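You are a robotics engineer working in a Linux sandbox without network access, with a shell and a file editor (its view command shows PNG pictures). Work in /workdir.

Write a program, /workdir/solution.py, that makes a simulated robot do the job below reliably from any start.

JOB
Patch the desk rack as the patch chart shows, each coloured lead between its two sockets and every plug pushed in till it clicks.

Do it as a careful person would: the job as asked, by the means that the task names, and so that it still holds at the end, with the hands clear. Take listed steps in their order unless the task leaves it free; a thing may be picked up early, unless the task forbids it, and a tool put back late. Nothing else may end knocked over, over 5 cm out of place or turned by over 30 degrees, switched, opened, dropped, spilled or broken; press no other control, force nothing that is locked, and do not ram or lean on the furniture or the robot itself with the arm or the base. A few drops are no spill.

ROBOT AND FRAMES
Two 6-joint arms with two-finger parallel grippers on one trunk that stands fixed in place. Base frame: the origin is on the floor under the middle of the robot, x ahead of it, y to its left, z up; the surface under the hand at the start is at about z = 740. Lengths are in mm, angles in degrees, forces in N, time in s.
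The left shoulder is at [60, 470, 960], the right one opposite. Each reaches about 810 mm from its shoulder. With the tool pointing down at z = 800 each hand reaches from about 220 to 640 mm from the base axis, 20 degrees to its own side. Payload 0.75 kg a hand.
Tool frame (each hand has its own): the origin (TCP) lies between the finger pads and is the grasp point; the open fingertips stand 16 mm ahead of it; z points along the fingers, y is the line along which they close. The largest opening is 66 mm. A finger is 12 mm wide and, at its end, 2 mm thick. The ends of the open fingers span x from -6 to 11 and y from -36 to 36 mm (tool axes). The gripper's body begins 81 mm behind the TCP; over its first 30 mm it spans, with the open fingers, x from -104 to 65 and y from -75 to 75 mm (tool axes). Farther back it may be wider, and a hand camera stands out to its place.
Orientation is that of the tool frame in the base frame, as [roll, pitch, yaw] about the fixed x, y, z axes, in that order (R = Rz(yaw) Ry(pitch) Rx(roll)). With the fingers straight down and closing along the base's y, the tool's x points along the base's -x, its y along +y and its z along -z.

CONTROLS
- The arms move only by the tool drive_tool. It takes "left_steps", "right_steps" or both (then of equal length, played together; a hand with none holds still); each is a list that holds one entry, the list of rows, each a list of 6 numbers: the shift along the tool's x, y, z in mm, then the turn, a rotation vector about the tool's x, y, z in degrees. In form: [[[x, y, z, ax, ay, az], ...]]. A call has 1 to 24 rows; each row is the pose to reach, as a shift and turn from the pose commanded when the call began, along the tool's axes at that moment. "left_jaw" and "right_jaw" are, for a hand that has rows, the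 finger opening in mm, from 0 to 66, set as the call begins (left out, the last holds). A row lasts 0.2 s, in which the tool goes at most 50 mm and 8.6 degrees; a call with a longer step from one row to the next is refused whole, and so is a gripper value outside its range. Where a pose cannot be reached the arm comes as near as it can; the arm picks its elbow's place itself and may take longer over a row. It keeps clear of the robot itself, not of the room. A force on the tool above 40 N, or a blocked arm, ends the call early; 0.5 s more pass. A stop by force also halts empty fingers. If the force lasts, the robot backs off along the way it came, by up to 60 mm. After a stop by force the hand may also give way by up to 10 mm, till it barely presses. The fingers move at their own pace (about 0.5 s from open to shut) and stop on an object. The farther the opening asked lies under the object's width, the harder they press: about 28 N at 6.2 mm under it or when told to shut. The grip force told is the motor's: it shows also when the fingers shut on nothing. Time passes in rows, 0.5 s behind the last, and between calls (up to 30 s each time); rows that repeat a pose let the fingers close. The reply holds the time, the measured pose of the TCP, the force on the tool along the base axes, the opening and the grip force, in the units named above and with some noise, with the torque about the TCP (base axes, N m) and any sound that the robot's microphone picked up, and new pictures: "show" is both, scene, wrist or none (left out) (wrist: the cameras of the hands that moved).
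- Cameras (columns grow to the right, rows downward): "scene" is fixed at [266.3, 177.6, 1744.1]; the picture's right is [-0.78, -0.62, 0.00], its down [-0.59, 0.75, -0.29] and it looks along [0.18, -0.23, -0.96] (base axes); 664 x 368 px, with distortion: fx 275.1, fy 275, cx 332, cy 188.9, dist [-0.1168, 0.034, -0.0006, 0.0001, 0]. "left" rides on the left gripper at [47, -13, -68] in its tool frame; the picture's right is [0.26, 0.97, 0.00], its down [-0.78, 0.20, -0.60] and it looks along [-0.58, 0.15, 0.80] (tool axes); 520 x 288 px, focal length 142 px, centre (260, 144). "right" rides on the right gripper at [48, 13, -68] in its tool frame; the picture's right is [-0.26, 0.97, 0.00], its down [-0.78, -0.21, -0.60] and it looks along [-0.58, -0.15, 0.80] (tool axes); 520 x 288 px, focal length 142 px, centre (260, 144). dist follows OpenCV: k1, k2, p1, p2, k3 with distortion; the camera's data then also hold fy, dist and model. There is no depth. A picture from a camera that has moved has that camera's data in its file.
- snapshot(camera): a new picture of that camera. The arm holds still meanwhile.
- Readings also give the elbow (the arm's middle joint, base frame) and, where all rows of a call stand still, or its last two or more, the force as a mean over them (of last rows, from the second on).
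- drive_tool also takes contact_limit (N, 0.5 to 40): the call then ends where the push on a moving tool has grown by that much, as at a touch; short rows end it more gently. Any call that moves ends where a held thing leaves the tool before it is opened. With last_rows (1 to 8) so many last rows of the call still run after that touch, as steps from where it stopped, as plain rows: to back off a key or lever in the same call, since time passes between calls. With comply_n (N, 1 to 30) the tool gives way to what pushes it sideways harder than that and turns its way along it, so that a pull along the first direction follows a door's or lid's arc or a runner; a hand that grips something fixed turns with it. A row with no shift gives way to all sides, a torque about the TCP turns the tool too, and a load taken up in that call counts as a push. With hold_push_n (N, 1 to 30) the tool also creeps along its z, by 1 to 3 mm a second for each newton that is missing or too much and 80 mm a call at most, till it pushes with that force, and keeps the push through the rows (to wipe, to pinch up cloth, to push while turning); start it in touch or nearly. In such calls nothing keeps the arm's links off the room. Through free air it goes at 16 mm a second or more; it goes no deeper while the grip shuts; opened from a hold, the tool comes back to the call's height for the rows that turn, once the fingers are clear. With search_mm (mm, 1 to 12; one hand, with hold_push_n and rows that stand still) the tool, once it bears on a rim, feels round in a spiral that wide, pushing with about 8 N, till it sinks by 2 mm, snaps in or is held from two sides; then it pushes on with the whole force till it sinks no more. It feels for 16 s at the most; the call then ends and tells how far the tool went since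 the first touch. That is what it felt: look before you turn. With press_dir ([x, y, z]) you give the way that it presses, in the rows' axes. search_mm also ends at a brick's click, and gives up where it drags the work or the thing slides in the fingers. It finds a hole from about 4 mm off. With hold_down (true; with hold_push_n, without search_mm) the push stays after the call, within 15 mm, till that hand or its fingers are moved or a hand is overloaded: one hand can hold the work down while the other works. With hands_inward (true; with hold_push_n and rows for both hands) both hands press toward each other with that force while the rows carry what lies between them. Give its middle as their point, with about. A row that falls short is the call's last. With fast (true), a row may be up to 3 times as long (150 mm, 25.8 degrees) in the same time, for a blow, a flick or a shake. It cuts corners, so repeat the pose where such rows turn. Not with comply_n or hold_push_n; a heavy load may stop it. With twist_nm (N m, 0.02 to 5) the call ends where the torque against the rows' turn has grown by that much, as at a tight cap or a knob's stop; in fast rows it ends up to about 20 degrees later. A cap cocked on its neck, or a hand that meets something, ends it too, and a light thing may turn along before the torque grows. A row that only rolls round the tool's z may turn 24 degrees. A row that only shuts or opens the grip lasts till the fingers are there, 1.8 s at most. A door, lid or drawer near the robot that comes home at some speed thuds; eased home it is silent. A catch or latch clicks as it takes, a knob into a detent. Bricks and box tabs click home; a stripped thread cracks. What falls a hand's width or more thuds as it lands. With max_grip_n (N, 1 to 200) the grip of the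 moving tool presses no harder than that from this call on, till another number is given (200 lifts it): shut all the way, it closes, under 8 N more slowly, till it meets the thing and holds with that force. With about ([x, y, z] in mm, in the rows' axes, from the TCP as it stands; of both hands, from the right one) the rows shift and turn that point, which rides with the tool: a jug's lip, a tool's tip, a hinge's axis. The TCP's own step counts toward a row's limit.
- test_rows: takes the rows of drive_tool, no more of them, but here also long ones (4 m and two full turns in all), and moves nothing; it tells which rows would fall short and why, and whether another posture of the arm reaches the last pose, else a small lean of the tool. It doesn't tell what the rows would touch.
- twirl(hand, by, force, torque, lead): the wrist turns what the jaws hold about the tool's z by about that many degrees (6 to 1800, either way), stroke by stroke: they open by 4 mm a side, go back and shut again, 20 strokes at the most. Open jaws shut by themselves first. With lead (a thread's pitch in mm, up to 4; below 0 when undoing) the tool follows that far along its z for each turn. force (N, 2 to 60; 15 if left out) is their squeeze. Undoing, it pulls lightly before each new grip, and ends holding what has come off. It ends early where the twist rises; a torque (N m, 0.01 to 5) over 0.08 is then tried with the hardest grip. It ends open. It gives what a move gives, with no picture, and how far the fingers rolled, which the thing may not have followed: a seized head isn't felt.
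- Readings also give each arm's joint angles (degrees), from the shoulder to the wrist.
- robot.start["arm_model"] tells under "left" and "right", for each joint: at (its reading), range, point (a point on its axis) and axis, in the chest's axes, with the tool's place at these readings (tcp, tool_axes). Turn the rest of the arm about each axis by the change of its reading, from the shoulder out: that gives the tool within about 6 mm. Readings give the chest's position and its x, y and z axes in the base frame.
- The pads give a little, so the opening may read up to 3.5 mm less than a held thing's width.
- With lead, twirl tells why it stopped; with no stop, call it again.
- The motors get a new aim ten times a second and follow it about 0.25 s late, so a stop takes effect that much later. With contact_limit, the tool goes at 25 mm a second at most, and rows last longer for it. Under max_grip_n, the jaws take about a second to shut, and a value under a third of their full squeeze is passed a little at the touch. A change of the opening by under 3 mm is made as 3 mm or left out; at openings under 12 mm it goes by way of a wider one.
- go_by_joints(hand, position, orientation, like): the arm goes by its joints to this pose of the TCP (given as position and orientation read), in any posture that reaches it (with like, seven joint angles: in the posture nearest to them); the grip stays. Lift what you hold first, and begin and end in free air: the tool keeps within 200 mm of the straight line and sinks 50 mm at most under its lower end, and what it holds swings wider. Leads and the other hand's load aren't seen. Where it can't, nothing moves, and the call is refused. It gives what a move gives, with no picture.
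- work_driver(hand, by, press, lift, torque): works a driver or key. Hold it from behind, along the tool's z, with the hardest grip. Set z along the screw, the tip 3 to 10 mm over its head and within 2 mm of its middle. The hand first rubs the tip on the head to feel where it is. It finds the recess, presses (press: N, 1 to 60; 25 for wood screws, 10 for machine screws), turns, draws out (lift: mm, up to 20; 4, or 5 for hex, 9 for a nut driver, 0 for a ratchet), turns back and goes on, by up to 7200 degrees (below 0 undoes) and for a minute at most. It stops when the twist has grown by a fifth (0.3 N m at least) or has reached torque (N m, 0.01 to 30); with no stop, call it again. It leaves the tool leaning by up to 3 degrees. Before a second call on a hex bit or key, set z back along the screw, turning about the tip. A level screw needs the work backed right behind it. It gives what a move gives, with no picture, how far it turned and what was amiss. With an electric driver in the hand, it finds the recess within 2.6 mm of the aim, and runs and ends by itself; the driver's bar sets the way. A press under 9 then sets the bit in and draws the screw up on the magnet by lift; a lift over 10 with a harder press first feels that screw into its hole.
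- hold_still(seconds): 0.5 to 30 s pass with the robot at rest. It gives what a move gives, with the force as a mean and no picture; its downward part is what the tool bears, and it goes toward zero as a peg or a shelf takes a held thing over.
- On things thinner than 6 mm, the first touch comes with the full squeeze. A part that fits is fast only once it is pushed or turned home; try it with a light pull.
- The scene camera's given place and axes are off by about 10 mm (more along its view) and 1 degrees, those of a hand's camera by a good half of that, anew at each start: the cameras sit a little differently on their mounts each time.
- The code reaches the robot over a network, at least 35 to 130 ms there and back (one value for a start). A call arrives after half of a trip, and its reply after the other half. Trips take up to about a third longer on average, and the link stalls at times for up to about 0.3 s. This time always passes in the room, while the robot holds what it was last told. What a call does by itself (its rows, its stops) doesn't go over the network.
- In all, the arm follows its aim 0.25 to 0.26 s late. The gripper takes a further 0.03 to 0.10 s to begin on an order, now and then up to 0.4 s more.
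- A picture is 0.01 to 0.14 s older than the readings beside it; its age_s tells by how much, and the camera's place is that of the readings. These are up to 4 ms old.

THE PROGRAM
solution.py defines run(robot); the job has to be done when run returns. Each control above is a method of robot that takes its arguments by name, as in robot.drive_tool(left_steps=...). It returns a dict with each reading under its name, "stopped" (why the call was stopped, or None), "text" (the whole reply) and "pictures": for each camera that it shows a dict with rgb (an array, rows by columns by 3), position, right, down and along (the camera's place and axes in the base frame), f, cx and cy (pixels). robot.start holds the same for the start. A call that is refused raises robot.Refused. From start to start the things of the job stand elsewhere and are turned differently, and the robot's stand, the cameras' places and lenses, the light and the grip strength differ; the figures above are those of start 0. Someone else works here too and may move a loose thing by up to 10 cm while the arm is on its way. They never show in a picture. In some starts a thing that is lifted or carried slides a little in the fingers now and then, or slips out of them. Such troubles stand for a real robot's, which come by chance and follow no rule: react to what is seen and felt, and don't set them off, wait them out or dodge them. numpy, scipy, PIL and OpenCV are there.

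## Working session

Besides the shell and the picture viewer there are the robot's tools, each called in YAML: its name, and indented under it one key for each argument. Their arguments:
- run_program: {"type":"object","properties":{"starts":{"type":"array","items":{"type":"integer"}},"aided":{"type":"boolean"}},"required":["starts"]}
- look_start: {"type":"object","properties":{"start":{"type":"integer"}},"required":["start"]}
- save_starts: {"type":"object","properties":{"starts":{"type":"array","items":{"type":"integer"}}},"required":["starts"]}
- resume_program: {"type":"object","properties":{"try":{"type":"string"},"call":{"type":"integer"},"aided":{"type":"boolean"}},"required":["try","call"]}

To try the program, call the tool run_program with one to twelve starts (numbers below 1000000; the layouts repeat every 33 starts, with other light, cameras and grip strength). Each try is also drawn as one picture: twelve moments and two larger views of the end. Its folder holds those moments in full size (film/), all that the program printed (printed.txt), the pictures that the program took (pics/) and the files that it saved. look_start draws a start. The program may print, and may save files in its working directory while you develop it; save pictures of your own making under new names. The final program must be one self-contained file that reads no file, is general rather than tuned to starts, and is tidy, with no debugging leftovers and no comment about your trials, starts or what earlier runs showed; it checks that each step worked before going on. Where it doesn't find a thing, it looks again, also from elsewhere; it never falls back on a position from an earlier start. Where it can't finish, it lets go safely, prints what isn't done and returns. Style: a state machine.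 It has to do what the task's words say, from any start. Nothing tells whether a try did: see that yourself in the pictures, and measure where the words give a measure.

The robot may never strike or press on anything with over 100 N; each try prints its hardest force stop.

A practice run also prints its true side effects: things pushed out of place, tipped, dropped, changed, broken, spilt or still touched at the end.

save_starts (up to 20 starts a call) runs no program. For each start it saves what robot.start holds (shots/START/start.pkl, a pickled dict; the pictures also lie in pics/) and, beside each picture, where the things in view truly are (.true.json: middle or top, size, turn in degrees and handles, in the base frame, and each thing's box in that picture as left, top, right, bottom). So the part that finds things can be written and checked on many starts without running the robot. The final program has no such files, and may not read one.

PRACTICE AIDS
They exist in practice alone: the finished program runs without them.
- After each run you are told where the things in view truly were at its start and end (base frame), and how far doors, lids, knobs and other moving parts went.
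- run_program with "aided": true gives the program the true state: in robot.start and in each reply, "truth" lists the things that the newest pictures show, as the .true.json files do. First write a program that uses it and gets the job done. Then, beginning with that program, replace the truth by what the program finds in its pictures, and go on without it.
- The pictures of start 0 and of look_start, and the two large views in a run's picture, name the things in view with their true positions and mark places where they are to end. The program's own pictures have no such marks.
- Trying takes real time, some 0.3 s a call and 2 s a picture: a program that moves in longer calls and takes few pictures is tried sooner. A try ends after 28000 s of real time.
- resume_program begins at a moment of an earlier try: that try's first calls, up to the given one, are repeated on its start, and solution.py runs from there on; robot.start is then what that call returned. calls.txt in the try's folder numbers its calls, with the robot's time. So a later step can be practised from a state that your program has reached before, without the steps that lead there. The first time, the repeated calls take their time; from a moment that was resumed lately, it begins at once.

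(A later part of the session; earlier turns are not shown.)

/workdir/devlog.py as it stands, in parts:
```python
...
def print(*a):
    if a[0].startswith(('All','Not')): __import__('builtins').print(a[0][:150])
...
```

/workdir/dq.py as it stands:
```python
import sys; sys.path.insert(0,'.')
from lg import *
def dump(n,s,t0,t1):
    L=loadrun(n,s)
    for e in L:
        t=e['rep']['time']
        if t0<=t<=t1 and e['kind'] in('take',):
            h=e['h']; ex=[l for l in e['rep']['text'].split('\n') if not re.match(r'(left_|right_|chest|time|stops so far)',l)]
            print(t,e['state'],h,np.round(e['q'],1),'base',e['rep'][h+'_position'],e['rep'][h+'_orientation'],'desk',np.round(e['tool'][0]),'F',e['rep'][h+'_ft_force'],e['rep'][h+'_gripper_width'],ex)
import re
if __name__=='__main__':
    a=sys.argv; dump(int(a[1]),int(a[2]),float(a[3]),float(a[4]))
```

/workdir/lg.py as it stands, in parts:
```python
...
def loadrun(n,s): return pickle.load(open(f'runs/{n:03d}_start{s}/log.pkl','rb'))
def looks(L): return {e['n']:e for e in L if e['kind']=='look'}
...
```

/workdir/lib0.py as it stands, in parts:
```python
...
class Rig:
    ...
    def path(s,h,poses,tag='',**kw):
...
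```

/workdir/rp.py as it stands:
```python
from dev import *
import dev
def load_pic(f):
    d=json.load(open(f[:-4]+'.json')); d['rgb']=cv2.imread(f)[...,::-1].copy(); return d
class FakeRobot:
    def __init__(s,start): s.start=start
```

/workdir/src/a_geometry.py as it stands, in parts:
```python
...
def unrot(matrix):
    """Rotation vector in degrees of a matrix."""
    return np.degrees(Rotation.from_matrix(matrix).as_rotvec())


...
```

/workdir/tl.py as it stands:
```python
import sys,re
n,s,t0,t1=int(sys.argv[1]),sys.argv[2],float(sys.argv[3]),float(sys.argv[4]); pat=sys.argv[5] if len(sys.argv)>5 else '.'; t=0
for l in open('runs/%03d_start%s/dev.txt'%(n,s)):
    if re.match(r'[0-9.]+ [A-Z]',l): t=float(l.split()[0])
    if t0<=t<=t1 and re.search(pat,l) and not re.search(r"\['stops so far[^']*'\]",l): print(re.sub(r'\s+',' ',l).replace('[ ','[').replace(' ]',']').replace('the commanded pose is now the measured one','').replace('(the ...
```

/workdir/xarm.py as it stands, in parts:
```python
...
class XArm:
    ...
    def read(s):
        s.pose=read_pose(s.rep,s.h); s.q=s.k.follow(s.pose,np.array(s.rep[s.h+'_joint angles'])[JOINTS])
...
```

```bash
cd /workdir && python tl.py 021 44 735 800 | cut -c1-200; python dq.py 21 44 745 785 | cut -c1-220
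```

```text
736.4 RELEASE 
 see 135 (27, 0.21) green like 0.93 73 tip [21.08 -47.87 34.84] ax [1.79 -0.04] inhand [40.52 -2.47 57.81] [-1.55 31.03] w 23.8 
 see 135 (27, 0.21) green like 0.92 71 tip [21.04 -47.78 34.47] ax [1.87 -0.37] inhand [40.3 -2.56 58.11] [-1.62 31.36] w 23.8 
741.5 WITHDRAW 
743.7 SURVEY 
 loose [136, 137] y(-29,367,2) y(-35,426,8) 
 plan [bg=2 bw=2 gw=2] 5.8 y365>3 y419>4 
748.9 APPROACH left yellow->3 cost 0.85 obs 0.00 behind 42 spot None at [-29.09 367.06] yaw 2 
 see 138 (35, 0.42) yellow like 0.97 82 tip [-28.21 367.13 6.49] ax [2.15 2.12] inhand [17.73 5.23 81.21] [-0.72 27.22] w 65.9 
 see 138 (35, 0.42) yellow like 0.69 46 tip [-142.74 362.89 1.39] ax [-177.97 -0.19] inhand [-84.67 6.71 29.51] [0.38 -150.88] w 65.9 
753.4 GRASP left yellow->3 cost 0.83 obs 0.00 behind 42 spot None at [-28.21 367.13] yaw 2 
 see 139 (21, 0.38) yellow like 0.98 82 tip [-28.22 366.92 6.58] ax [2.02 0.94] inhand [31.1 1.59 46.03] [-0.21 29.08] w 23.8 
 see 139 (21, 0.38) yellow like 0.68 48 tip [-142.51 362.71 0.14] ax [-177.86 -2.88] inhand [-71.11 2.74 -5.67] [0.56 -152.83] w 23.8 
 see 140 (16, 0.35) yellow like 0.98 83 tip [-28.38 366.25 6.4] ax [1.9 0.76] inhand [35.35 -1.01 35.74] [0.12 29.86] w 23.8 
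 see 141 (20, 0.37) yellow like 0.98 83 tip [-28.33 366.55 6.24] ax [2.08 0.48] inhand [33.83 -1.72 35.47] [-0.2 30.26] w 23.8 
 FAIL the fingers don't get down round it 
766.4 WITHDRAW 
769.8 SURVEY 
 loose [142, 143] y(-34,425,6) y(-29,368,3) 
 plan [bg=2 bw=2 gw=2] 5.7 y365>3 y419>4 
774.8 APPROACH left yellow->3 cost 1.42 obs 0.02 behind 66 spot None at [-28.73 367.61] yaw 3 
 see 144 (37, 0.48) yellow like 0.97 81 tip [-27.88 366.86 5.72] ax [2.05 1.73] inhand [36.08 9.14 93.3] [0.46 27.76] w 65.9 
 see 144 (37, 0.48) yellow like 0.69 48 tip [-141.96 363.2 1.28] ax [-178.49 0.1] inhand [-65.46 7.93 41.02] [-1.22 -150.49] w 65.9 
779.3 GRASP left yellow->3 cost 1.46 obs 0.03 behind 66 spot None at [-27.88 366.86] yaw 2 
 see 145 (13, 0.3) yellow like 0.97 80 tip [-24.46 365.08 8.84] ax [2.01 1.47] inhand [51.19 1.48 59.46] [-0.1 29.] w 24.2 
 see 145 (13, 0.3) yellow like 0.70 44 tip [-138.44 361.05 4.35] ax [-178.03 -0.99] inhand [-49.39 1.91 5.49] [0.01 -150.53] w 24.2 
 see 146 (0, 0.0) yellow like 0.97 81 tip [-24.53 364.83 8.27] ax [1.94 0.96] inhand [57.61 -1.21 47.88] [-0.12 29.22] w 23.8 
 see 147 (7, 0.25) yellow like 0.97 81 tip [-24.72 364.99 8.03] ax [2.03 1.12] inhand [55.38 -2.93 47.58] [-0.26 29.53] w 23.8 
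 FAIL the fingers don't get down round it 
792.9 WITHDRAW 
796.4 SURVEY 
 loose [148, 149] y(-28,367,2) y(-34,425,6) 
 plan [bg=2 bw=2 gw=2] 6.8 y419>3 y365>4 
745.1 survey left [  42.3  -12.9  138.9  -31.6   25.2 -122.3] base [339.2, 275.8, 924.6] [173.9, -33.9, -8.2] desk [-206.  287.  185.] F [1.8, -2.5, -2.7] 14.4 ["left joints allow a turn about the tool's z of: [50.0, -30
748.9 survey right [  41.9  -12.5  136.9  -35.5   28.8 -121.2] base [350.7, -283.9, 932.7] [-178.4, -35.0, 10.0] desk [-204. -274.  193.] F [1.2, 2.5, 0.9] 13.7 ["right joints allow a turn about the tool's z of: [290.0, 
753.4 approach left [  21.8   19.1  125.2  -54.3   16.4 -105.6] base [461.5, 358.4, 805.3] [-177.8, -28.8, 1.9] desk [-83. 364.  69.] F [-1.4, -0.3, -0.7] 65.9 ["left joints allow a turn about the tool's z of: [70.0, -28
756.7 grasp left [ 21.8  26.3 124.3 -73.9  14.7 -85.1] base [464.2, 360.7, 765.9] [-176.8, -28.5, 2.1] desk [-77. 364.  32.] F [3.5, -1.5, -2.1] 23.8 ["left joints allow a turn about the tool's z of: [90.0, -260.0]"]
759.7 grasp left [ 22.   28.6 124.  -80.8  14.3 -77.6] base [463.9, 359.7, 753.3] [-176.9, -28.4, 2.3] desk [-77. 362.  19.] F [2.2, -1.2, -1.4] 23.8 ["left joints allow a turn about the tool's z of: [100.0, -250.0]"]
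761.1 grasp left [ 22.   28.6 124.1 -82.3  14.4 -75.8] base [464.2, 360.0, 753.5] [-177.0, -28.7, 2.6] desk [-77. 362.  19.] F [1.8, -0.2, 0.6] 23.8 ["left joints allow a turn about the tool's z of: [100.0, -250.0]"]
762.0 grasp left [ 22.   28.6 124.2 -82.5  14.4 -75.7] base [464.1, 360.0, 753.4] [-177.0, -28.7, 2.5] desk [-77. 362.  19.] F [1.2, 0.4, -0.2] 23.8 ["left joints allow a turn about the tool's z of: [100.0, -250.0]"]
764.1 grasp left [ 22.   28.6 124.  -80.7  14.4 -77.7] base [463.9, 359.9, 753.2] [-176.8, -28.4, 2.3] desk [-77. 362.  19.] F [1.0, 0.0, 1.9] 23.8 ["left joints allow a turn about the tool's z of: [100.0, -250.0]"]
765.6 grasp left [ 22.   28.7 123.8 -81.5  14.5 -76.7] base [465.6, 359.8, 753.6] [-176.9, -28.7, 2.5] desk [-76. 362.  19.] F [3.3, -1.1, -0.5] 23.8 ["left joints allow a turn about the tool's z of: [100.0, -250.0]"]
766.4 grasp left [ 22.   28.7 123.9 -82.3  14.5 -76.3] base [465.6, 359.7, 753.6] [-176.8, -28.8, 2.2] desk [-75. 362.  19.] F [3.2, -1.3, -1.3] 23.8 ["left joints allow a turn about the tool's z of: [100.0, -250.0]"]
769.8 withdraw left [ 23.5  13.2 130.2 -72.1  15.4 -85.2] base [453.0, 353.6, 833.2] [179.2, -34.6, 4.2] desk [-90. 357.  98.] F [1.0, 0.4, -0.5] 23.8 ["left joints allow a turn about the tool's z of: [90.0, -260.0]"]
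772.6 survey left [  42.6  -13.3  138.9  -32.7   25.3 -121.5] base [339.9, 275.2, 927.7] [174.0, -34.6, -8.4] desk [-205.  286.  188.] F [-1.0, 2.3, -2.0] 14.0 ["left joints allow a turn about the tool's z of: [50.0, -29
774.8 survey right [  42.3  -12.   137.2  -35.1   28.6 -121.1] base [347.6, -282.8, 927.7] [-178.4, -34.2, 10.1] desk [-207. -273.  188.] F [-1.2, -0.2, -2.3] 13.7 ["right joints allow a turn about the tool's z of: [290.
779.3 approach left [ 24.   16.8 129.5 -59.5  17.6 -97.6] base [437.7, 358.8, 804.8] [-177.0, -28.4, 2.7] desk [-105.  364.   70.] F [-2.3, 1.9, 0.3] 65.9 ["left joints allow a turn about the tool's z of: [80.0, -270.0]"
782.6 grasp left [ 23.8  24.1 129.  -79.4  15.3 -77.1] base [438.6, 359.4, 765.7] [-176.6, -27.9, 2.4] desk [-101.  362.   32.] F [2.8, 0.6, -0.4] 24.2 ["left joints allow a turn about the tool's z of: [100.0, -250.0]"]
```

```bash
cd /workdir && cat src/c_rack.py | sed -n 1,175p
```

```text
# ---------------------------------------------------------------- the rack
# Desk frame: origin on the desk under the middle of the rack's face, x into the rack, y to the left.

RACK_TOP, RACK_DEPTH, DESK_FRONT = 69.6, 58.9, -300.0
SEAMS = np.array([391.2, 278.7, 142.15, -142.15, -278.7, -391.2])
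MODULES = (("red", 335.3, 10), ("white", 210.3, 13), ("blue", 0.0, 31), ("green", -210.3, 13), ("cream", -335.3, 10))
SOCKETS = np.array([(-3.15, y, 33.85) for y in (360.2, 310.4, 244.45, 176.15, 100, 50, 0,
                                                -50, -100, -176.15, -244.45, -310.4, -360.2)])

# Kinds of marks. Two probes lie across a mark, inside and outside it (mm); its inside may be known to be dark;
# it is used from a least scale on (pixels per mm), with a worth in the search and a weight in the fit.
OUTLINE, SILL, SEAM, VENT, VENT_END, SCREW, LAMP, RIM, NUT = range(9)
INSIDE, OUTSIDE, DARK, LEAST, WORTH, WEIGHT = np.array([
    (-1.5, 1.5, 0, 0.1, 1.0, 0.75),
    (-1.5, 1.5, 1, 0.1, 1.0, 0.6),
    (-2.5, 2.5, 0, 0.2, 2.0, 0.5),
    (0.0, 3.0, 1, 0.55, 0.0, 1.0),
    (-1.5, 1.5, 1, 0.5, 0.0, 0.65),
    (0.0, 3.5, 1, 0.4, 2.0, 0.9),
    (0.0, 3.5, 0, 0.4, 1.0, 0.0),
    (-1.8, 1.7, 1, 0.45, 6.0, 0.9),
    (-2.3, 2.7, 0, 0.2, 3.0, 0.0)]).T


def rack_marks():
    """Points on the rack's marks: place, direction along and across the edge, kind, and the mark they belong to."""
    rows = []

    def add(points, along, across, kind):
        mark = rows[-1][-1] + 1 if rows else 0
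        rows.extend([*point, *a, *b, kind, mark] for point, a, b in zip(*np.broadcast_arrays(points, along, across)))

    def add_ring(centre, radius, count, kind):
        outward = np.array([rot(360 / count * k * X) @ Y for k in range(count)])
        add(centre + radius * outward, np.cross(X, outward), outward, kind)

    for (_, centre, slots), left, right in zip(MODULES, SEAMS, SEAMS[1:]):
        for ys in np.linspace(left - 8, right + 8, slots // 4 * 5).reshape(-1, 5):
            add([(-0.65, y, RACK_TOP) for y in ys], Y, X, OUTLINE)
            add([(RACK_DEPTH, y, RACK_TOP) for y in ys], Y, X, OUTLINE)
            add([(0, y, 6) for y in ys], Y, X + Z, OUTLINE)
            add([(-2.1, y, 0) for y in ys], Y, -X - Z, SILL)
        vents = centre + (np.arange(slots) - (slots - 1) / 2) * 8.01
        add([(x, y, RACK_TOP) for y in vents for x in (18, 30, 42)], X, Y, VENT)
        add([(11.9, y, RACK_TOP) for y in vents], Y, -X, VENT_END)
        add([(47.9, y, RACK_TOP) for y in vents], Y, X, VENT_END)
        for y in (left - 6.9, right + 6.9):
            for z in (11.4, 63.9):
                add_ring((-0.5, y, z), 0, 4, SCREW)
        for y in (-12, -4, 4, 12):
            add_ring((-0.7, centre + y, 13.8), 0, 4, LAMP)
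    for y in SEAMS[1:-1]:
        for half in (0, 30):
            add([(x + half, y, RACK_TOP) for x in np.linspace(5, 25, 4)], X, Y, SEAM)
            add([(0, y, z + half) for z in np.linspace(13, 33, 4)], Z, Y, SEAM)
    for socket in SOCKETS:
        add_ring(socket, 3.43, 12, RIM)
        add_ring(socket * [0.5, 1, 1], 7.5, 8, NUT)
    rows = np.array(rows)
    return rows[:, :3], rows[:, 3:6], rows[:, 6:9], rows[:, 9].astype(int), rows[:, 10].astype(int)


RACK_MARKS = rack_marks()


def search_rack(picture, desk_z):
    """Where in the base frame the rack's colours show best in a picture of the whole desk."""
    rows = []
    for (paint, _, _), left, right in zip(MODULES, SEAMS, SEAMS[1:]):
        for y in np.arange(right + 6, left - 5, 16):
            rows += [(x, y, RACK_TOP, PAINT[paint]) for x in (5, 55)]
            rows += [(-15, y, 0, PAINT["wood"]), (RACK_DEPTH + 10, y, RACK_TOP, PAINT["wood"])]
    rows = np.array(rows)
    origins = np.array([(x, y, desk_z) for x in np.arange(380, 720, 6.0) for y in np.arange(-280, 280, 6.0)])
    uv = picture.project(picture.pose, origins[:, None] + rows[:, :3])
    return origins[np.argmax((picture.paint_at(rows[:, 3].astype(int), uv) * picture.free(uv, 0)).sum(1))]


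def mark_pixels(picture, camera):
    """For each point of the marks: its pixel, its normal, its scale across the edge, and whether it can be made out."""
    points, along, across, kind, _ = RACK_MARKS
    uv = picture.project(camera, points)
    tangent = picture.project(camera, points + along) - uv
    sideways = picture.project(camera, points + across) - uv
    normal = np.where((kind == VENT_END)[:, None], unit(sideways), unit(tangent)[:, ::-1] * [1, -1])
    scale = (normal * sideways).sum(1)
    clear = (np.abs(scale) > LEAST[kind]) & ((kind != VENT_END) | (np.linalg.norm(tangent, axis=1) > 0.8))
    clear &= (points[:, 0] < 1) | (camera.p[2] > RACK_TOP + 10)
    return uv, normal * np.sign(scale)[:, None], np.abs(scale), clear


def lock_on_rack(picture, prior, cover, reach=22):
    """The step from a prior camera pose at which most marks show where they should, their worth and its share."""
    points, _, _, kind, mark = RACK_MARKS
    uv, normal, scale, clear = mark_pixels(picture, prior)
    index = np.flatnonzero(clear & (WORTH[kind] > 0) & (np.abs(uv - picture.centre) < picture.size / 2 + 10).all(1))
    index = index[np.bincount(mark[index], minlength=mark[-1] + 1)[mark[index]] > 1]
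    if len(index) < 20:
        return np.zeros(6), 0.0, 0.0
    image = np.log(cv2.GaussianBlur(picture.rgb, (0, 0), 0.7) + 15.0)
    image[picture.blocked > 0] = np.nan
    border = reach + 30
    image = np.pad(image, ((border, border), (border, border), (0, 0)), constant_values=np.nan)
    windows = np.lib.stride_tricks.sliding_window_view(image, (2 * reach + 1,) * 2, axis=(0, 1))

    def probe(offset):
        pixels = np.sign(offset[kind]) * np.clip(np.abs(offset[kind]) * scale, 2.4 * np.abs(offset / (OUTSIDE - INSIDE))[kind], 12)
        col, row = np.rint(uv + pixels[:, None] * normal + 30)[index].astype(int).T
        return windows[row, col]

    change = np.nan_to_num(probe(OUTSIDE) - probe(INSIDE))
    _, first, count = np.unique(mark[index], return_index=True, return_counts=True)
    kinds = kind[index[first]]
    change = np.add.reduceat(change, first) / np.bincount(mark)[mark[index[first]], None, None, None] ** 0.5
    change /= count[:, None, None, None] ** 0.5
    table = np.where(DARK[kinds, None, None] > 0, change.mean(1), np.sqrt((change ** 2).mean(1)))
    table = np.tanh(table / 0.5)
    table = ((table - table.mean((1, 2), keepdims=True)) * WORTH[kinds, None, None]).astype(np.float32)

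    middles = np.add.reduceat(points[index], first) / count[:, None]
    at = picture.project(prior, middles)
    slope = np.stack([(picture.project(prior.moved(0.01 * e), middles) - at) * 100 for e in np.eye(6)], 0)
    pull, flat = np.linalg.inv(cover), slope.reshape(6, -1)

    def score(steps, tables):
        cell = np.clip(np.rint(steps @ flat).astype(np.int32) + reach + 1, 0, 2 * reach + 2)
        return tables[np.arange(len(tables)), cell[..., 1::2], cell[..., 0::2]].sum(-1)

    rng = np.random.default_rng(0)
    steps = rng.normal(size=(8000, 1, 6)) @ np.linalg.cholesky(2 * cover).T
    for slack, keep in ((2, 60), (2, 40), (1, 30), (1, 20), (1, 12), (0, 8), (0, 4), (0, 1)):
        tables = np.array([cv2.dilate(t, np.ones((2 * slack + 1,) * 2)) for t in table])
        tables = np.pad(tables, ((0, 0), (1, 1), (1, 1)))
        values = score(steps, tables) - 0.15 * ((steps @ pull) * steps).sum(-1)
        order = np.argsort(-values.max(1))[:keep]
        best = steps[order, values.argmax(1)[order]]
        root = np.linalg.cholesky(np.linalg.inv(2 * pull + flat @ flat.T / len(middles) / (0.5 + 0.5 * slack) ** 2))
        steps = best[:, None] + (rng.normal(size=(keep, 60, 6)) * np.linspace(0, 1.2, 60)[:, None]) @ root.T
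    seen = WORTH[kinds] @ picture.free(picture.project(prior.moved(best[0]), middles), 0)
    value = float(score(best[0], tables))
    return best[0], value, value / (seen + 1)


def measure_rack(picture, camera, reach):
    """Edge points of the rack found near where the camera pose expects them, with their standard errors."""
    kind, mark = RACK_MARKS[3:]
    uv, normal, _, clear = mark_pixels(picture, camera)
    index = np.flatnonzero(clear & (WEIGHT[kind] > 0) & picture.free(uv, reach + 2))
    if len(index) < 10:
        return index[:0], uv[:0], normal[:0], uv[:0, 0]
    uv, normal, kind = uv[index], normal[index], kind[index]
    offset, strength = find_edges(picture, uv, normal, reach, INSIDE[kind] == 0, mark[index],
                                  np.where(np.isin(kind, (VENT_END, SCREW, RIM)), 0.3, 1.0),
                                  np.outer(DARK[kind], np.ones(3)))
    good = strength > 5
    return index[good], (uv + offset[:, None] * normal)[good], normal[good], (edge_spread(strength) / WEIGHT[kind])[good]


def track_rack(picture, prior, cover):
    """The camera's pose that best fits both the rack and the prior, its covariance, and how much agrees."""
    step, value, share = lock_on_rack(picture, prior, 2 * cover + np.diag([1.5, 1.5, 1.5, 0.4, 0.4, 0.4]) ** 2)
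    after = cover
    for reach in (2, 1.5, 1.5):
        index, found, normal, error = measure_rack(picture, prior.moved(step), reach)
        if len(index) < 15:
            return prior, cover, 0.0, 0.0
        points = RACK_MARKS[0][index]
        step, after, _ = robust_fit(
            lambda s: ((picture.project(prior.moved(s), points) - found) * normal).sum(1) / (2 * error),
            step, 0.75, cover)
    return prior.moved(step), after, value, share
```

```bash
cd /workdir && cat > tmp/a.py <<'E'
import sys; sys.path.insert(0,'.')
from lg import *
L=loadrun(21,44)
for e in L:
    t=e['rep']['time']
    if e['kind']=='glide' and e['state']=='grasp':
        print(t,e['h'],'q-target',np.round(e['q']-e['target'],2),'bias',np.round(e['bias'],2),'band',np.round(e['band'],2),'z %.1f'%e['tool'][0][2],'F',e['rep'][e['h']+'_ft_force'])
K=looks(L)
for n in (1,2,9,10):
    e=K[n]; print(n,e['h'],np.round(e['mount'][0],2), np.round(unrot(e['mount'][1]),2))
E
python tmp/a.py | cut -c1-210 | head -70; python lg.py 21 44 "1,9,140,141,4,5" 2 1.6
```

```text
146.8 left q-target [ 0.15  0.04 -0.11 -0.31 -0.19  0.43] bias [-0.09 -0.31 -0.34 -0.01  0.28 -0.17] band [0.11 0.6  0.38 0.16 0.08 0.23] z 32.5 F [1.2, -0.8, -0.2]
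149.6 left q-target [-0.03 -0.2  -0.24 -0.11  0.18  0.09] bias [-0.09 -0.31 -0.34 -0.01  0.28 -0.17] band [0.11 0.6  0.38 0.16 0.08 0.23] z 18.6 F [-0.6, 0.5, 2.6]
151.0 left q-target [-0.   -0.23 -0.23 -0.41  0.24  0.17] bias [-0.09 -0.31 -0.34 -0.01  0.28 -0.17] band [0.11 0.6  0.38 0.16 0.08 0.23] z 17.9 F [-2.7, -0.1, 6.8]
192.8 left q-target [-0.02  0.26 -0.1   1.41  0.26 -1.45] bias [-0.13 -0.41 -0.41 -0.21 -0.06  0.09] band [0.16 0.63 0.45 0.18 0.14 0.34] z 30.9 F [-3.8, 1.6, 0.2]
195.6 left q-target [-0.1  -0.26 -0.48  1.01 -0.05 -0.79] bias [-0.13 -0.41 -0.41 -0.21 -0.06  0.09] band [0.16 0.63 0.45 0.18 0.14 0.34] z 20.7 F [-0.3, 0.0, 5.4]
197.6 left q-target [-0.36 -0.47 -0.39  3.75 -0.31 -3.94] bias [-0.13 -0.41 -0.41 -0.21 -0.06  0.09] band [0.16 0.63 0.45 0.18 0.14 0.34] z 20.6 F [0.8, 0.0, 0.5]
237.4 left q-target [ 0.    0.06 -0.45  0.78  0.12 -0.77] bias [-0.08 -0.44 -0.19 -0.44 -0.07  0.32] band [0.16 0.71 0.45 0.18 0.08 0.31] z 31.8 F [-1.3, 1.5, 0.4]
239.8 left q-target [-0.14 -0.3  -0.07 -0.44 -0.03  0.46] bias [-0.08 -0.44 -0.19 -0.44 -0.07  0.32] band [0.16 0.71 0.45 0.18 0.08 0.31] z 18.1 F [-1.7, 1.5, 4.1]
241.3 left q-target [-0.09 -0.43  0.06 -1.04 -0.03  1.05] bias [-0.08 -0.44 -0.19 -0.44 -0.07  0.32] band [0.16 0.71 0.45 0.18 0.08 0.31] z 18.4 F [1.2, -0.2, 0.8]
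297.8 left q-target [-0.18 -0.17 -0.09  0.21  0.3  -0.25] bias [-0.14 -0.6  -0.3  -0.16 -0.16 -0.01] band [0.06 0.77 0.37 0.39 0.16 0.46] z 33.9 F [-1.0, -0.2, 0.5]
300.6 left q-target [-0.05 -0.07 -0.43  0.02  0.26  0.09] bias [-0.14 -0.6  -0.3  -0.16 -0.16 -0.01] band [0.06 0.77 0.37 0.39 0.16 0.46] z 18.8 F [-0.6, 1.5, 2.2]
302.0 left q-target [-0.15 -0.19 -0.3  -0.54 -0.09  0.26] bias [-0.14 -0.6  -0.3  -0.16 -0.16 -0.01] band [0.06 0.77 0.37 0.39 0.16 0.46] z 19.2 F [-1.1, 1.7, 3.3]
357.9 left q-target [ 0.21  0.09  0.03 -0.57  0.27  0.62] bias [-0.14 -0.74 -0.21  0.01 -0.12 -0.18] band [0.06 0.73 0.35 0.2  0.28 0.36] z 30.1 F [-0.8, 0.5, 0.9]
360.3 left q-target [ 0.12 -0.15 -0.2  -0.41  0.31  0.34] bias [-0.14 -0.74 -0.21  0.01 -0.12 -0.18] band [0.06 0.73 0.35 0.2  0.28 0.36] z 17.8 F [-2.0, 3.6, 2.2]
361.8 left q-target [ 0.04 -0.25 -0.2  -0.05  0.04 -0.31] bias [-0.14 -0.74 -0.21  0.01 -0.12 -0.18] band [0.06 0.73 0.35 0.2  0.28 0.36] z 17.8 F [-4.3, 5.2, 4.6]
410.4 right q-target [ 0.11  0.16  0.1   0.89  0.01 -1.03] bias [-0.33 -0.32 -0.16 -0.23 -0.21  0.04] band [0.11 0.76 0.22 0.18 0.19 0.24] z 29.4 F [-1.3, -0.8, -0.3]
413.3 right q-target [-0.15 -0.12 -0.27  0.96  0.26 -1.32] bias [-0.33 -0.32 -0.16 -0.23 -0.21  0.04] band [0.11 0.76 0.22 0.18 0.19 0.24] z 16.9 F [1.1, 1.4, 1.1]
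415.1 right q-target [-0.12 -0.14 -0.24  0.57 -0.2  -1.2 ] bias [-0.33 -0.32 -0.16 -0.23 -0.21  0.04] band [0.11 0.76 0.22 0.18 0.19 0.24] z 16.5 F [3.8, 0.7, 2.0]
451.6 right q-target [ 0.02 -0.2   0.09  0.52 -0.18 -0.81] bias [-0.18 -0.4  -0.13 -0.43 -0.01  0.32] band [0.18 0.76 0.32 0.19 0.21 0.23] z 32.5 F [0.3, 0.4, -0.5]
454.2 right q-target [-0.18 -0.19  0.04  0.39 -0.06 -0.32] bias [-0.18 -0.4  -0.13 -0.43 -0.01  0.32] band [0.18 0.76 0.32 0.19 0.21 0.23] z 16.6 F [-3.5, -2.9, 1.7]
455.6 right q-target [-0.16 -0.18 -0.13  0.6   0.12 -0.9 ] bias [-0.18 -0.4  -0.13 -0.43 -0.01  0.32] band [0.18 0.76 0.32 0.19 0.21 0.23] z 16.4 F [-1.7, -1.7, 6.5]
533.0 right q-target [ 0.02  0.18 -0.23 -0.52 -0.12  0.5 ] bias [-0.24 -0.52  0.05 -0.16  0.04  0.19] band [0.29 0.86 0.34 0.18 0.09 0.2 ] z 30.0 F [2.2, 2.5, -0.3]
535.4 right q-target [-0.26 -0.35  0.07 -0.89 -0.46  0.89] bias [-0.24 -0.52  0.05 -0.16  0.04  0.19] band [0.29 0.86 0.34 0.18 0.09 0.2 ] z 16.7 F [-0.8, -3.0, 6.4]
537.2 right q-target [ 0.19 -0.49  0.15 -0.08  0.2   0.61] bias [-0.24 -0.52  0.05 -0.16  0.04  0.19] band [0.29 0.86 0.34 0.18 0.09 0.2 ] z 16.7 F [-1.2, -0.8, 3.4]
592.7 right q-target [-0.25 -0.33  0.1   0.15  0.08 -0.17] bias [-0.07 -0.87  0.06 -0.11 -0.37  0.09] band [0.06 1.1  0.25 0.16 0.23 0.35] z 33.2 F [-4.7, -6.5, -0.1]
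595.4 right q-target [-0.02 -0.18  0.1   0.12 -0.22  0.12] bias [-0.07 -0.87  0.06 -0.11 -0.37  0.09] band [0.06 1.1  0.25 0.16 0.23 0.35] z 15.7 F [2.4, 1.8, -0.1]
644.9 right q-target [-0.11  0.25 -0.49 -0.02  0.44 -0.51] bias [-0.19 -1.    0.1  -0.22 -0.27  0.15] band [0.24 0.9  0.16 0.17 0.3  0.42] z 30.8 F [-0.9, -0.8, -0.9]
647.4 right q-target [ 0.03  0.15 -0.58 -0.09  0.35  0.03] bias [-0.19 -1.    0.1  -0.22 -0.27  0.15] band [0.24 0.9  0.16 0.17 0.3  0.42] z 16.3 F [-4.3, -5.6, 1.0]
648.9 right q-target [-0.18 -0.11 -0.09  0.05 -0.3  -0.21] bias [-0.19 -1.    0.1  -0.22 -0.27  0.15] band [0.24 0.9  0.16 0.17 0.3  0.42] z 15.5 F [4.0, 4.7, 2.2]
700.5 right q-target [-0.11 -0.1  -0.15  2.28  0.07 -2.29] bias [-0.24 -0.65 -0.09 -0.32 -0.18  0.04] band [0.2  0.94 0.43 0.52 0.08 0.38] z 31.1 F [-0.8, -0.4, -0.8]
703.3 right q-target [ 0.34 -0.08 -0.21  0.31 -0.14 -0.25] bias [-0.24 -0.65 -0.09 -0.32 -0.18  0.04] band [0.2  0.94 0.43 0.52 0.08 0.38] z 16.0 F [0.1, 0.6, -0.4]
704.9 right q-target [ 0.23 -0.19 -0.32  0.98 -0.22 -0.97] bias [-0.24 -0.65 -0.09 -0.32 -0.18  0.04] band [0.2  0.94 0.43 0.52 0.08 0.38] z 16.2 F [1.5, 1.0, -1.1]
756.7 left q-target [-0.09  0.33 -0.35 -0.66 -0.13  0.41] bias [-0.13 -0.7  -0.33 -0.2  -0.04  0.03] band [0.11 1.17 0.34 0.34 0.08 0.28] z 31.6 F [3.5, -1.5, -2.1]
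759.7 left q-target [ 0.06 -0.28 -0.23  0.41 -0.21 -0.42] bias [-0.13 -0.7  -0.33 -0.2  -0.04  0.03] band [0.11 1.17 0.34 0.34 0.08 0.28] z 18.8 F [2.2, -1.2, -1.4]
761.1 left q-target [ 0.08 -0.41 -0.09 -0.79 -0.11  1.04] bias [-0.13 -0.7  -0.33 -0.2  -0.04  0.03] band [0.11 1.17 0.34 0.34 0.08 0.28] z 19.2 F [1.8, -0.2, 0.6]
764.1 left q-target [-0.   -0.22 -0.27  0.6  -0.07 -0.5 ] bias [-0.13 -0.7  -0.33 -0.2  -0.04  0.03] band [0.11 1.17 0.34 0.34 0.08 0.28] z 18.6 F [1.0, 0.0, 1.9]
765.6 left q-target [-0.04 -0.26 -0.43  0.12 -0.01  0.08] bias [-0.13 -0.7  -0.33 -0.2  -0.04  0.03] band [0.11 1.17 0.34 0.34 0.08 0.28] z 19.1 F [3.3, -1.1, -0.5]
782.6 left q-target [-0.02  0.19 -0.36  0.34 -0.09 -0.27] bias [-0.15 -0.48 -0.22 -0.29 -0.03  0.  ] band [0.06 0.9  0.36 0.35 0.08 0.34] z 32.1 F [2.8, 0.6, -0.4]
785.5 left q-target [ 0.09 -0.76  0.01  1.21 -0.07 -1.53] bias [-0.15 -0.48 -0.22 -0.29 -0.03  0.  ] band [0.06 0.9  0.36 0.35 0.08 0.34] z 20.9 F [-8.5, 3.4, 11.3]
787.3 left q-target [ 0.09 -0.8  -0.13  1.78 -0.13 -1.87] bias [-0.15 -0.48 -0.22 -0.29 -0.03  0.  ] band [0.06 0.9  0.36 0.35 0.08 0.34] z 20.7 F [-6.4, 2.0, 10.0]
790.3 left q-target [ 0.14 -0.55 -0.23  0.9  -0.06 -0.76] bias [-0.15 -0.48 -0.22 -0.29 -0.03  0.  ] band [0.06 0.9  0.36 0.35 0.08 0.34] z 20.5 F [-5.3, 1.3, 7.6]
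792.1 left q-target [ 0.2  -0.54 -0.33  0.52  0.07 -0.44] bias [-0.15 -0.48 -0.22 -0.29 -0.03  0.  ] band [0.06 0.9  0.36 0.35 0.08 0.34] z 20.4 F [-3.2, -0.1, 5.4]
809.2 left q-target [ 0.17 -0.11  0.2  -0.82 -0.23  0.97] bias [-0.19 -0.39 -0.36 -0.27  0.19  0.05] band [0.08 0.74 0.36 0.41 0.08 0.36] z 32.5 F [0.1, -0.4, -0.7]
812.1 left q-target [-0.07 -0.37  0.01  0.5  -0.03 -0.38] bias [-0.19 -0.39 -0.36 -0.27  0.19  0.05] band [0.08 0.74 0.36 0.41 0.08 0.36] z 18.6 F [-1.3, 1.5, 4.4]
813.5 left q-target [ 0.2  -0.34 -0.22  1.09  0.1  -0.75] bias [-0.19 -0.39 -0.36 -0.27  0.19  0.05] band [0.08 0.74 0.36 0.41 0.08 0.36] z 18.5 F [-2.9, 1.3, 6.9]
816.5 left q-target [ 0.12 -0.16 -0.29 -0.88  0.2   1.02] bias [-0.19 -0.39 -0.36 -0.27  0.19  0.05] band [0.08 0.74 0.36 0.41 0.08 0.36] z 19.1 F [1.5, -1.0, 0.0]
817.9 left q-target [ 0.14 -0.3  -0.41  2.33  0.08 -2.  ] bias [-0.19 -0.39 -0.36 -0.27  0.19  0.05] band [0.08 0.74 0.36 0.41 0.08 0.36] z 18.4 F [0.3, -0.2, 0.8]
834.4 left q-target [ 0.21  0.21 -0.08 -0.62 -0.01  0.6 ] bias [-0.1  -0.4  -0.21 -0.24  0.16  0.08] band [0.06 0.79 0.44 0.44 0.08 0.4 ] z 31.5 F [-0.8, -0.3, -1.0]
837.2 left q-target [ 0.12 -0.41  0.06 -0.16 -0.08  0.37] bias [-0.1  -0.4  -0.21 -0.24  0.16  0.08] band [0.06 0.79 0.44 0.44 0.08 0.4 ] z 18.8 F [3.4, 0.1, 2.1]
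838.6 left q-target [ 0.18 -0.52  0.03 -0.08 -0.02 -0.02] bias [-0.1  -0.4  -0.21 -0.24  0.16  0.08] band [0.06 0.79 0.44 0.44 0.08 0.4 ] z 18.9 F [0.2, 0.4, 5.9]
841.6 left q-target [ 0.26 -0.29 -0.12 -0.25  0.18  0.45] bias [-0.1  -0.4  -0.21 -0.24  0.16  0.08] band [0.06 0.79 0.44 0.44 0.08 0.4 ] z 19.0 F [2.6, -1.0, 2.6]
843.0 left q-target [ 0.32 -0.45 -0.16  1.01  0.17 -0.6 ] bias [-0.1  -0.4  -0.21 -0.24  0.16  0.08] band [0.06 0.79 0.44 0.44 0.08 0.4 ] z 19.0 F [-0.6, 0.7, 3.9]
859.9 left q-target [ 0.14  0.26 -0.44  1.52 -0.14 -1.36] bias [-0.16 -0.23 -0.18 -0.54  0.16  0.22] band [0.06 0.7  0.43 0.46 0.08 0.44] z 31.3 F [0.2, -0.3, -0.9]
862.8 left q-target [ 0.01 -0.27 -0.23  0.69  0.07 -0.56] bias [-0.16 -0.23 -0.18 -0.54  0.16  0.22] band [0.06 0.7  0.43 0.46 0.08 0.44] z 18.8 F [2.9, -0.6, 3.9]
864.7 left q-target [-0.03 -0.41 -0.14  0.7  -0.   -0.72] bias [-0.16 -0.23 -0.18 -0.54  0.16  0.22] band [0.06 0.7  0.43 0.46 0.08 0.44] z 18.7 F [3.2, 1.1, 3.1]
867.7 left q-target [-0.05 -0.36 -0.02 -0.16 -0.15 -0.19] bias [-0.16 -0.23 -0.18 -0.54  0.16  0.22] band [0.06 0.7  0.43 0.46 0.08 0.44] z 18.8 F [1.1, -0.5, 4.1]
869.1 left q-target [-0.04 -0.42 -0.13 -0.08 -0.23 -0.13] bias [-0.16 -0.23 -0.18 -0.54  0.16  0.22] band [0.06 0.7  0.43 0.46 0.08 0.44] z 18.8 F [0.2, -0.4, 1.1]
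915.3 left q-target [-0.11  0.25 -0.06 -0.74 -0.37  0.41] bias [-0.15 -0.19 -0.34 -0.5   0.02  0.36] band [0.08 0.64 0.42 0.47 0.15 0.54] z 30.8 F [-1.2, 0.3, 0.2]
918.2 left q-target [ 0.15 -0.35 -0.13 -0.9  -0.31  0.59] bias [-0.15 -0.19 -0.34 -0.5   0.02  0.36] band [0.08 0.64 0.42 0.47 0.15 0.54] z 18.9 F [-0.8, -3.2, 2.5]
919.6 left q-target [ 0.09 -0.47 -0.2  -1.24 -0.25  1.19] bias [-0.15 -0.19 -0.34 -0.5   0.02  0.36] band [0.08 0.64 0.42 0.47 0.15 0.54] z 19.4 F [0.1, -1.4, 0.8]
922.8 left q-target [-0.03 -0.28 -0.02 -2.04 -0.2   2.29] bias [-0.15 -0.19 -0.34 -0.5   0.02  0.36] band [0.08 0.64 0.42 0.47 0.15 0.54] z 18.7 F [-2.6, 0.7, 4.3]
924.7 left q-target [ 0.26 -0.36 -0.37  0.32  0.06  0.16] bias [-0.15 -0.19 -0.34 -0.5   0.02  0.36] band [0.08 0.64 0.42 0.47 0.15 0.54] z 19.1 F [0.2, -1.3, 1.5]
941.5 left q-target [-0.09 -0.18 -0.17 -0.14 -0.07 -0.14] bias [-0.2  -0.11 -0.24 -0.57 -0.    0.32] band [0.22 0.73 0.35 0.47 0.19 0.59] z 34.0 F [-0.7, -0.7, 0.2]
944.5 left q-target [ 0.3  -0.31 -0.17  0.02 -0.13  0.04] bias [-0.2  -0.11 -0.24 -0.57 -0.    0.32] band [0.22 0.73 0.35 0.47 0.19 0.59] z 18.5 F [-2.5, -0.6, 6.6]
945.9 left q-target [ 0.36 -0.44 -0.19  0.46 -0.05 -0.18] bias [-0.2  -0.11 -0.24 -0.57 -0.    0.32] band [0.22 0.73 0.35 0.47 0.19 0.59] z 18.6 F [0.5, -0.4, 5.5]
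949.1 left q-target [ 0.05 -0.26 -0.37 -0.15 -0.24  0.22] bias [-0.2  -0.11 -0.24 -0.57 -0.    0.32] band [0.22 0.73 0.35 0.47 0.19 0.59] z 18.7 F [1.2, -0.4, 0.1]
950.6 left q-target [ 0.13 -0.39 -0.37  0.68 -0.12 -0.37] bias [-0.2  -0.11 -0.24 -0.57 -0.    0.32] band [0.22 0.73 0.35 0.47 0.19 0.59] z 18.6 F [2.6, -1.3, 3.8]
968.0 left q-target [ 0.14  0.18 -0.12  0.39 -0.17 -0.1 ] bias [-0.32 -0.39 -0.12 -0.53  0.    0.09] band [0.25 0.69 0.4  0.61 0.11 0.72] z 32.0 F [0.9, 0.1, -0.9]
970.4 left q-target [-0.22 -0.54  0.24  0.13  0.36  0.04] bias [-0.32 -0.39 -0.12 -0.53  0.    0.09] band [0.25 0.69 0.4  0.61 0.11 0.72] z 18.4 F [-7.1, 2.8, 8.6]
971.9 left q-target [-0.24 -0.71  0.22 -0.95  0.19  0.77] bias [-0.32 -0.39 -0.12 -0.53  0.    0.09] band [0.25 0.69 0.4  0.61 0.11 0.72] z 19.1 F [0.1, 1.2, 3.1]
```

View /workdir/tmp/m.png

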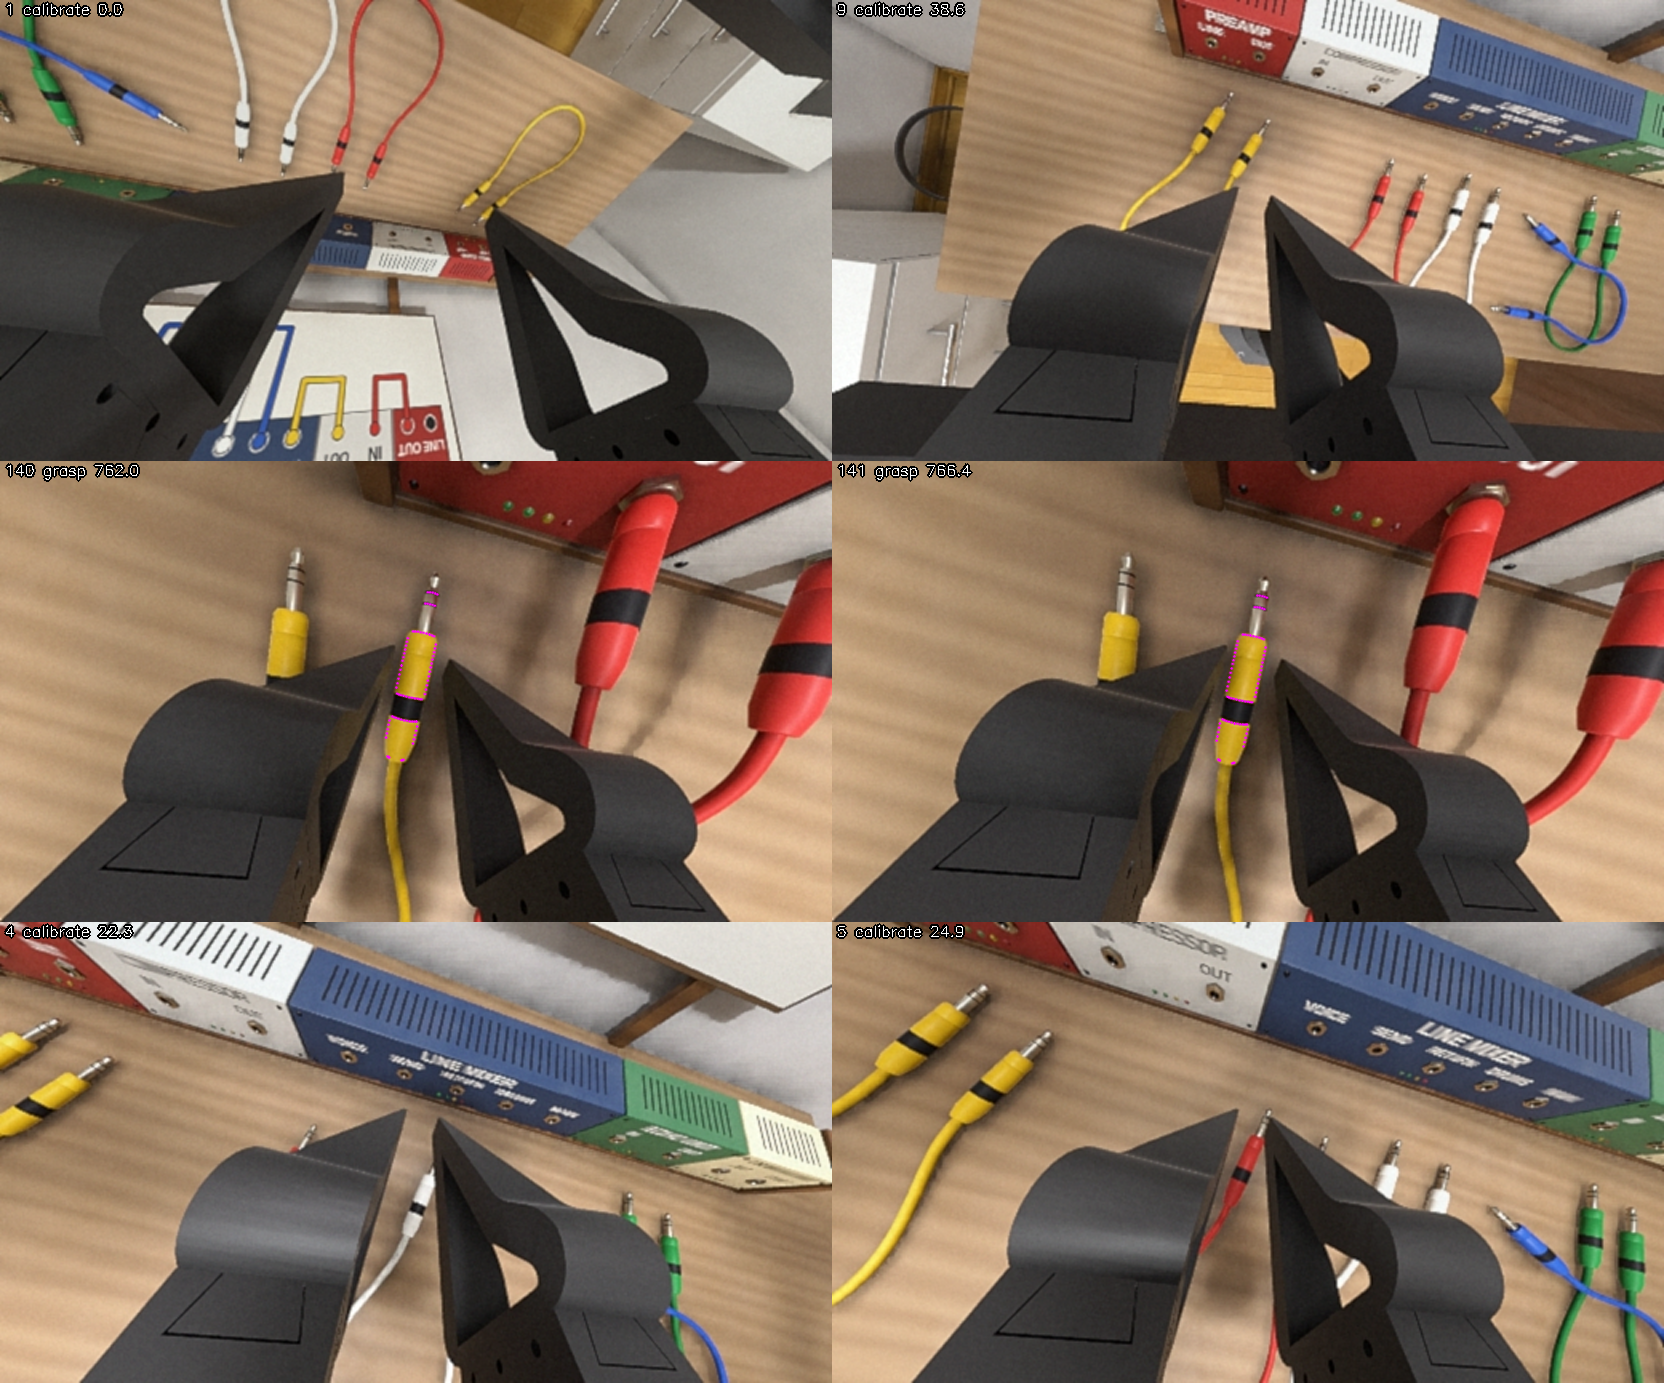

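```bash
cd /workdir && cat > tmp/a.py <<'E'
import sys; sys.path.insert(0,'.')
from lg import *
import re
L=loadrun(21,44)
K=looks(L)
for n in (1,2,9,10):
    e=K[n]; print(n,e['h'],np.round(e['mount'][0],2), np.round(unrot(e['mount'][1]),2))
for d in sorted(glob.glob('runs/01[789]_*')+glob.glob('runs/02*')):
    t=open(d+'/dev.txt').read()
    m=re.findall(r'look (\d+) (\w)\w+ (\w)\w+ \((\d+), ([\d.]+)\)',t)
    print(d[5:],' '.join('%s%s%s/%s'%(b,'' if c=='T' else '!',v,s[2:]) for a,b,c,v,s in m))
E
python tmp/a.py | cut -c1-210; cat rp.py | head -40
```

```text
1 left [ 50.78 -14.6  -71.38] [-31.37 -23.87  72.61]
2 right [ 44.24  11.15 -62.54] [-25.27 -33.25 101.06]
9 left [ 49.32 -13.99 -70.13] [-30.81 -23.54  72.69]
10 right [ 44.24  11.23 -62.38] [-25.31 -33.31 101.11]
017_start1 l31/33 r26/38 l56/28 l66/29 l71/38 l58/29 r65/32 r93/38 r83/49 r67/39
017_start11 l27/26 r31/36 l!36/19 l!35/15 l38/21 l!28/15 l!39/17 l37/21 l59/28 r53/28 l51/27 l80/34 l84/46 l74/39 r65/31 r83/34 r79/49 r67/38
017_start13 l22/32 r24/33 l61/31 l79/34 l83/45 l59/35 r68/29 r82/34 r72/46 r59/36
017_start15 l37/37 r!25/19 l48/26 l64/27 l71/42 l53/33 r50/26 r57/27 r71/38 r53/32
017_start17 l30/36 r33/34 l58/32 l92/38 l86/46 l72/4 r87/39 r102/44 r91/57 r74/46
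017_start19 l23/36 r24/34 l65/31 l89/38 l84/47 l63/37 r57/29 r76/31 r74/45 r54/33
017_start27 l25/5 r31/3 l63/34 l89/37 l92/49 l79/41 r66/32 r83/36 r86/47 r69/4
017_start3 l33/48 r26/28 l48/26 l69/29 l79/47 l60/37 r67/32 r68/31 r75/47 r59/35
017_start30 l41/39 r27/33 l62/31 l94/39 l88/46 l79/41 r71/35 r99/41 r95/52 r81/46
017_start32 l28/39 r29/32 l56/27 l73/31 l74/42 l51/3 r68/35 r96/4 r88/5 r77/43
017_start4 l33/36 r20/24 l51/27 l70/3 l71/4 l63/34 r46/24 r52/22 r64/35 r55/27
017_start8 l23/32 r20/22 l61/3 l74/3 l76/41 l57/34 r45/23 r54/22 r68/35 r54/28
018_start1 l31/33 r25/36 l56/28 l67/29 l72/38 l61/31 r65/32 r91/37 r84/48 r67/39
018_start13 l22/32 r24/33 l58/29 l83/36 l84/46 l60/36 r62/27 r89/37 r70/45 r54/33
018_start15 l37/37 r!25/19 l46/26 l66/28 l72/42 l56/35 r50/27 r59/28 r68/39 r51/3
018_start22 l24/34 r38/43 l60/27 l79/32 l75/45 l64/37 r73/34 r92/38 r86/47 r74/42
018_start24 l21/28 r23/26 l53/27 l69/29 l78/41 l69/37 r45/23 r52/22 r69/37 r53/26
018_start27 l25/5 r31/3 l64/35 l89/37 l94/47 l79/41 r64/31 r83/36 r88/49 r71/4
018_start30 l41/39 r27/33 l62/31 l90/37 l85/45 l81/42 r69/33 r96/4 r96/53 r80/43
018_start4 l33/36 r20/24 l50/26 l75/32 l75/4 l61/32 r49/25 r50/22 r65/34 r52/26
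018_start6 l22/4 r24/27 l58/29 l77/32 l85/44 l68/36 r59/3 r79/33 r79/43 r62/34
018_start8 l23/32 r19/22 l60/29 l75/31 l78/42 l60/35 r45/23 r56/23 r68/35 r54/29
019_start0 l20/44 r28/31 l48/26 l66/28 l73/38 l59/31 r74/36 r92/39 r88/5 r68/42
019_start13 l22/32 r24/33 l60/3 l77/33 l79/43 l60/36 r68/3 r84/34 r74/47 r58/36
019_start14 l44/37 r22/36 l59/32 l71/3 l86/45 l67/35 r53/25 r67/27 r71/41 r47/28
019_start19 l23/36 r24/34 l62/3 l88/37 l82/46 l65/38 r56/29 r78/32 r74/45 r61/36
019_start23 l30/34 r26/29 l48/26 l68/29 l74/41 l56/3 r63/33 r78/35 r87/47 r75/38
019_start25 l19/24 r26/29 l46/24 l61/26 l70/36 l59/29 r57/28 r75/3 r79/46 r61/35
019_start26 l31/34 r37/44 l55/28 l76/31 l81/44 l72/38 r71/33 r101/41 r92/53 r72/42
019_start28 l22/39 r28/33 l48/23 l64/26 l65/36 l55/29 r69/35 r89/37 r91/5 r70/38
019_start29 l16/23 r30/39 l47/25 l70/3 l72/37 l50/29 r67/34 r98/41 r96/53 r90/47
019_start31 l26/31 r24/39 l43/23 l56/24 l65/35 l49/26 r74/36 r105/43 r94/52 r69/38
019_start5 l24/39 r26/36 l62/32 l77/32 l76/42 l69/36 r57/28 r76/32 r79/43 r62/34
019_start7 l36/32 r26/35 l68/33 l77/32 l84/45 l82/38 r59/32 r83/34 r95/5 r72/4
020_start19 l23/34 r24/34 l65/31 l87/35 l84/47 l66/38 r59/29 r80/33 r75/45 r54/33
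020_start25 l19/24 r26/29 l46/24 l60/26 l69/36 l59/29 r54/27 r76/31 r76/44 r65/36
020_start35 l20/32 r19/3 l45/24 l62/26 l65/37 l55/31 r61/29 r72/29 r79/44 r60/33
020_start36 l26/44 r30/26 l47/26 l65/27 l74/43 l53/31 r59/29 r67/32 r81/42 r69/35
020_start42 l36/39 r24/27 l63/31 l75/33 l81/42 l67/34 r51/27 r68/28 r82/43 r58/33
020_start43 l26/33 r26/29 l63/29 l79/32 l75/47 l61/37 r66/3 r79/32 r81/45 r72/39
020_start44 l21/26 r32/34 l!28/15 l!32/13 l!26/13 l!28/14 l!30/14 l43/22 l51/26 r51/27 l54/28 l70/3 l80/41 l64/34 r66/31 r85/35 r81/46 r78/41
020_start45 l32/32 r38/34 l48/25 l60/25 l67/36 l57/29 r65/31 r82/34 r86/47 r73/37
020_start49 l18/35 r30/34 l47/24 l62/25 l69/38 l52/29 r67/35 r79/33 r84/46 r66/37
020_start50 l35/51 r!28/19 l57/27 l88/37 l77/49 l56/38 r66/31 r80/37 r75/46 r59/35
020_start51 l22/32 r29/24 l49/25 l64/26 l64/36 l51/28 r58/28 r70/29 r74/42 r63/33
020_start53 l35/41 r31/31 l66/34 l84/36 l91/48 l79/39 r55/29 r64/27 r75/4 r64/3
021_start44 l21/26 r32/34 l!26/14 l!30/13 l!28/15 l!26/14 l!29/14 l!39/2 l52/26 r51/27 l54/28 l71/3 l81/42 l69/36 r68/32 r81/33 r82/5 r74/4
021_start49 l18/35 r30/34 l49/25 l65/27 l66/37 l58/32 r60/31 r81/33 r83/46 r65/36
from dev import *
import dev
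def load_pic(f):
    d=json.load(open(f[:-4]+'.json')); d['rgb']=cv2.imread(f)[...,::-1].copy(); return d
class FakeRobot:
    def __init__(s,start): s.start=start
```

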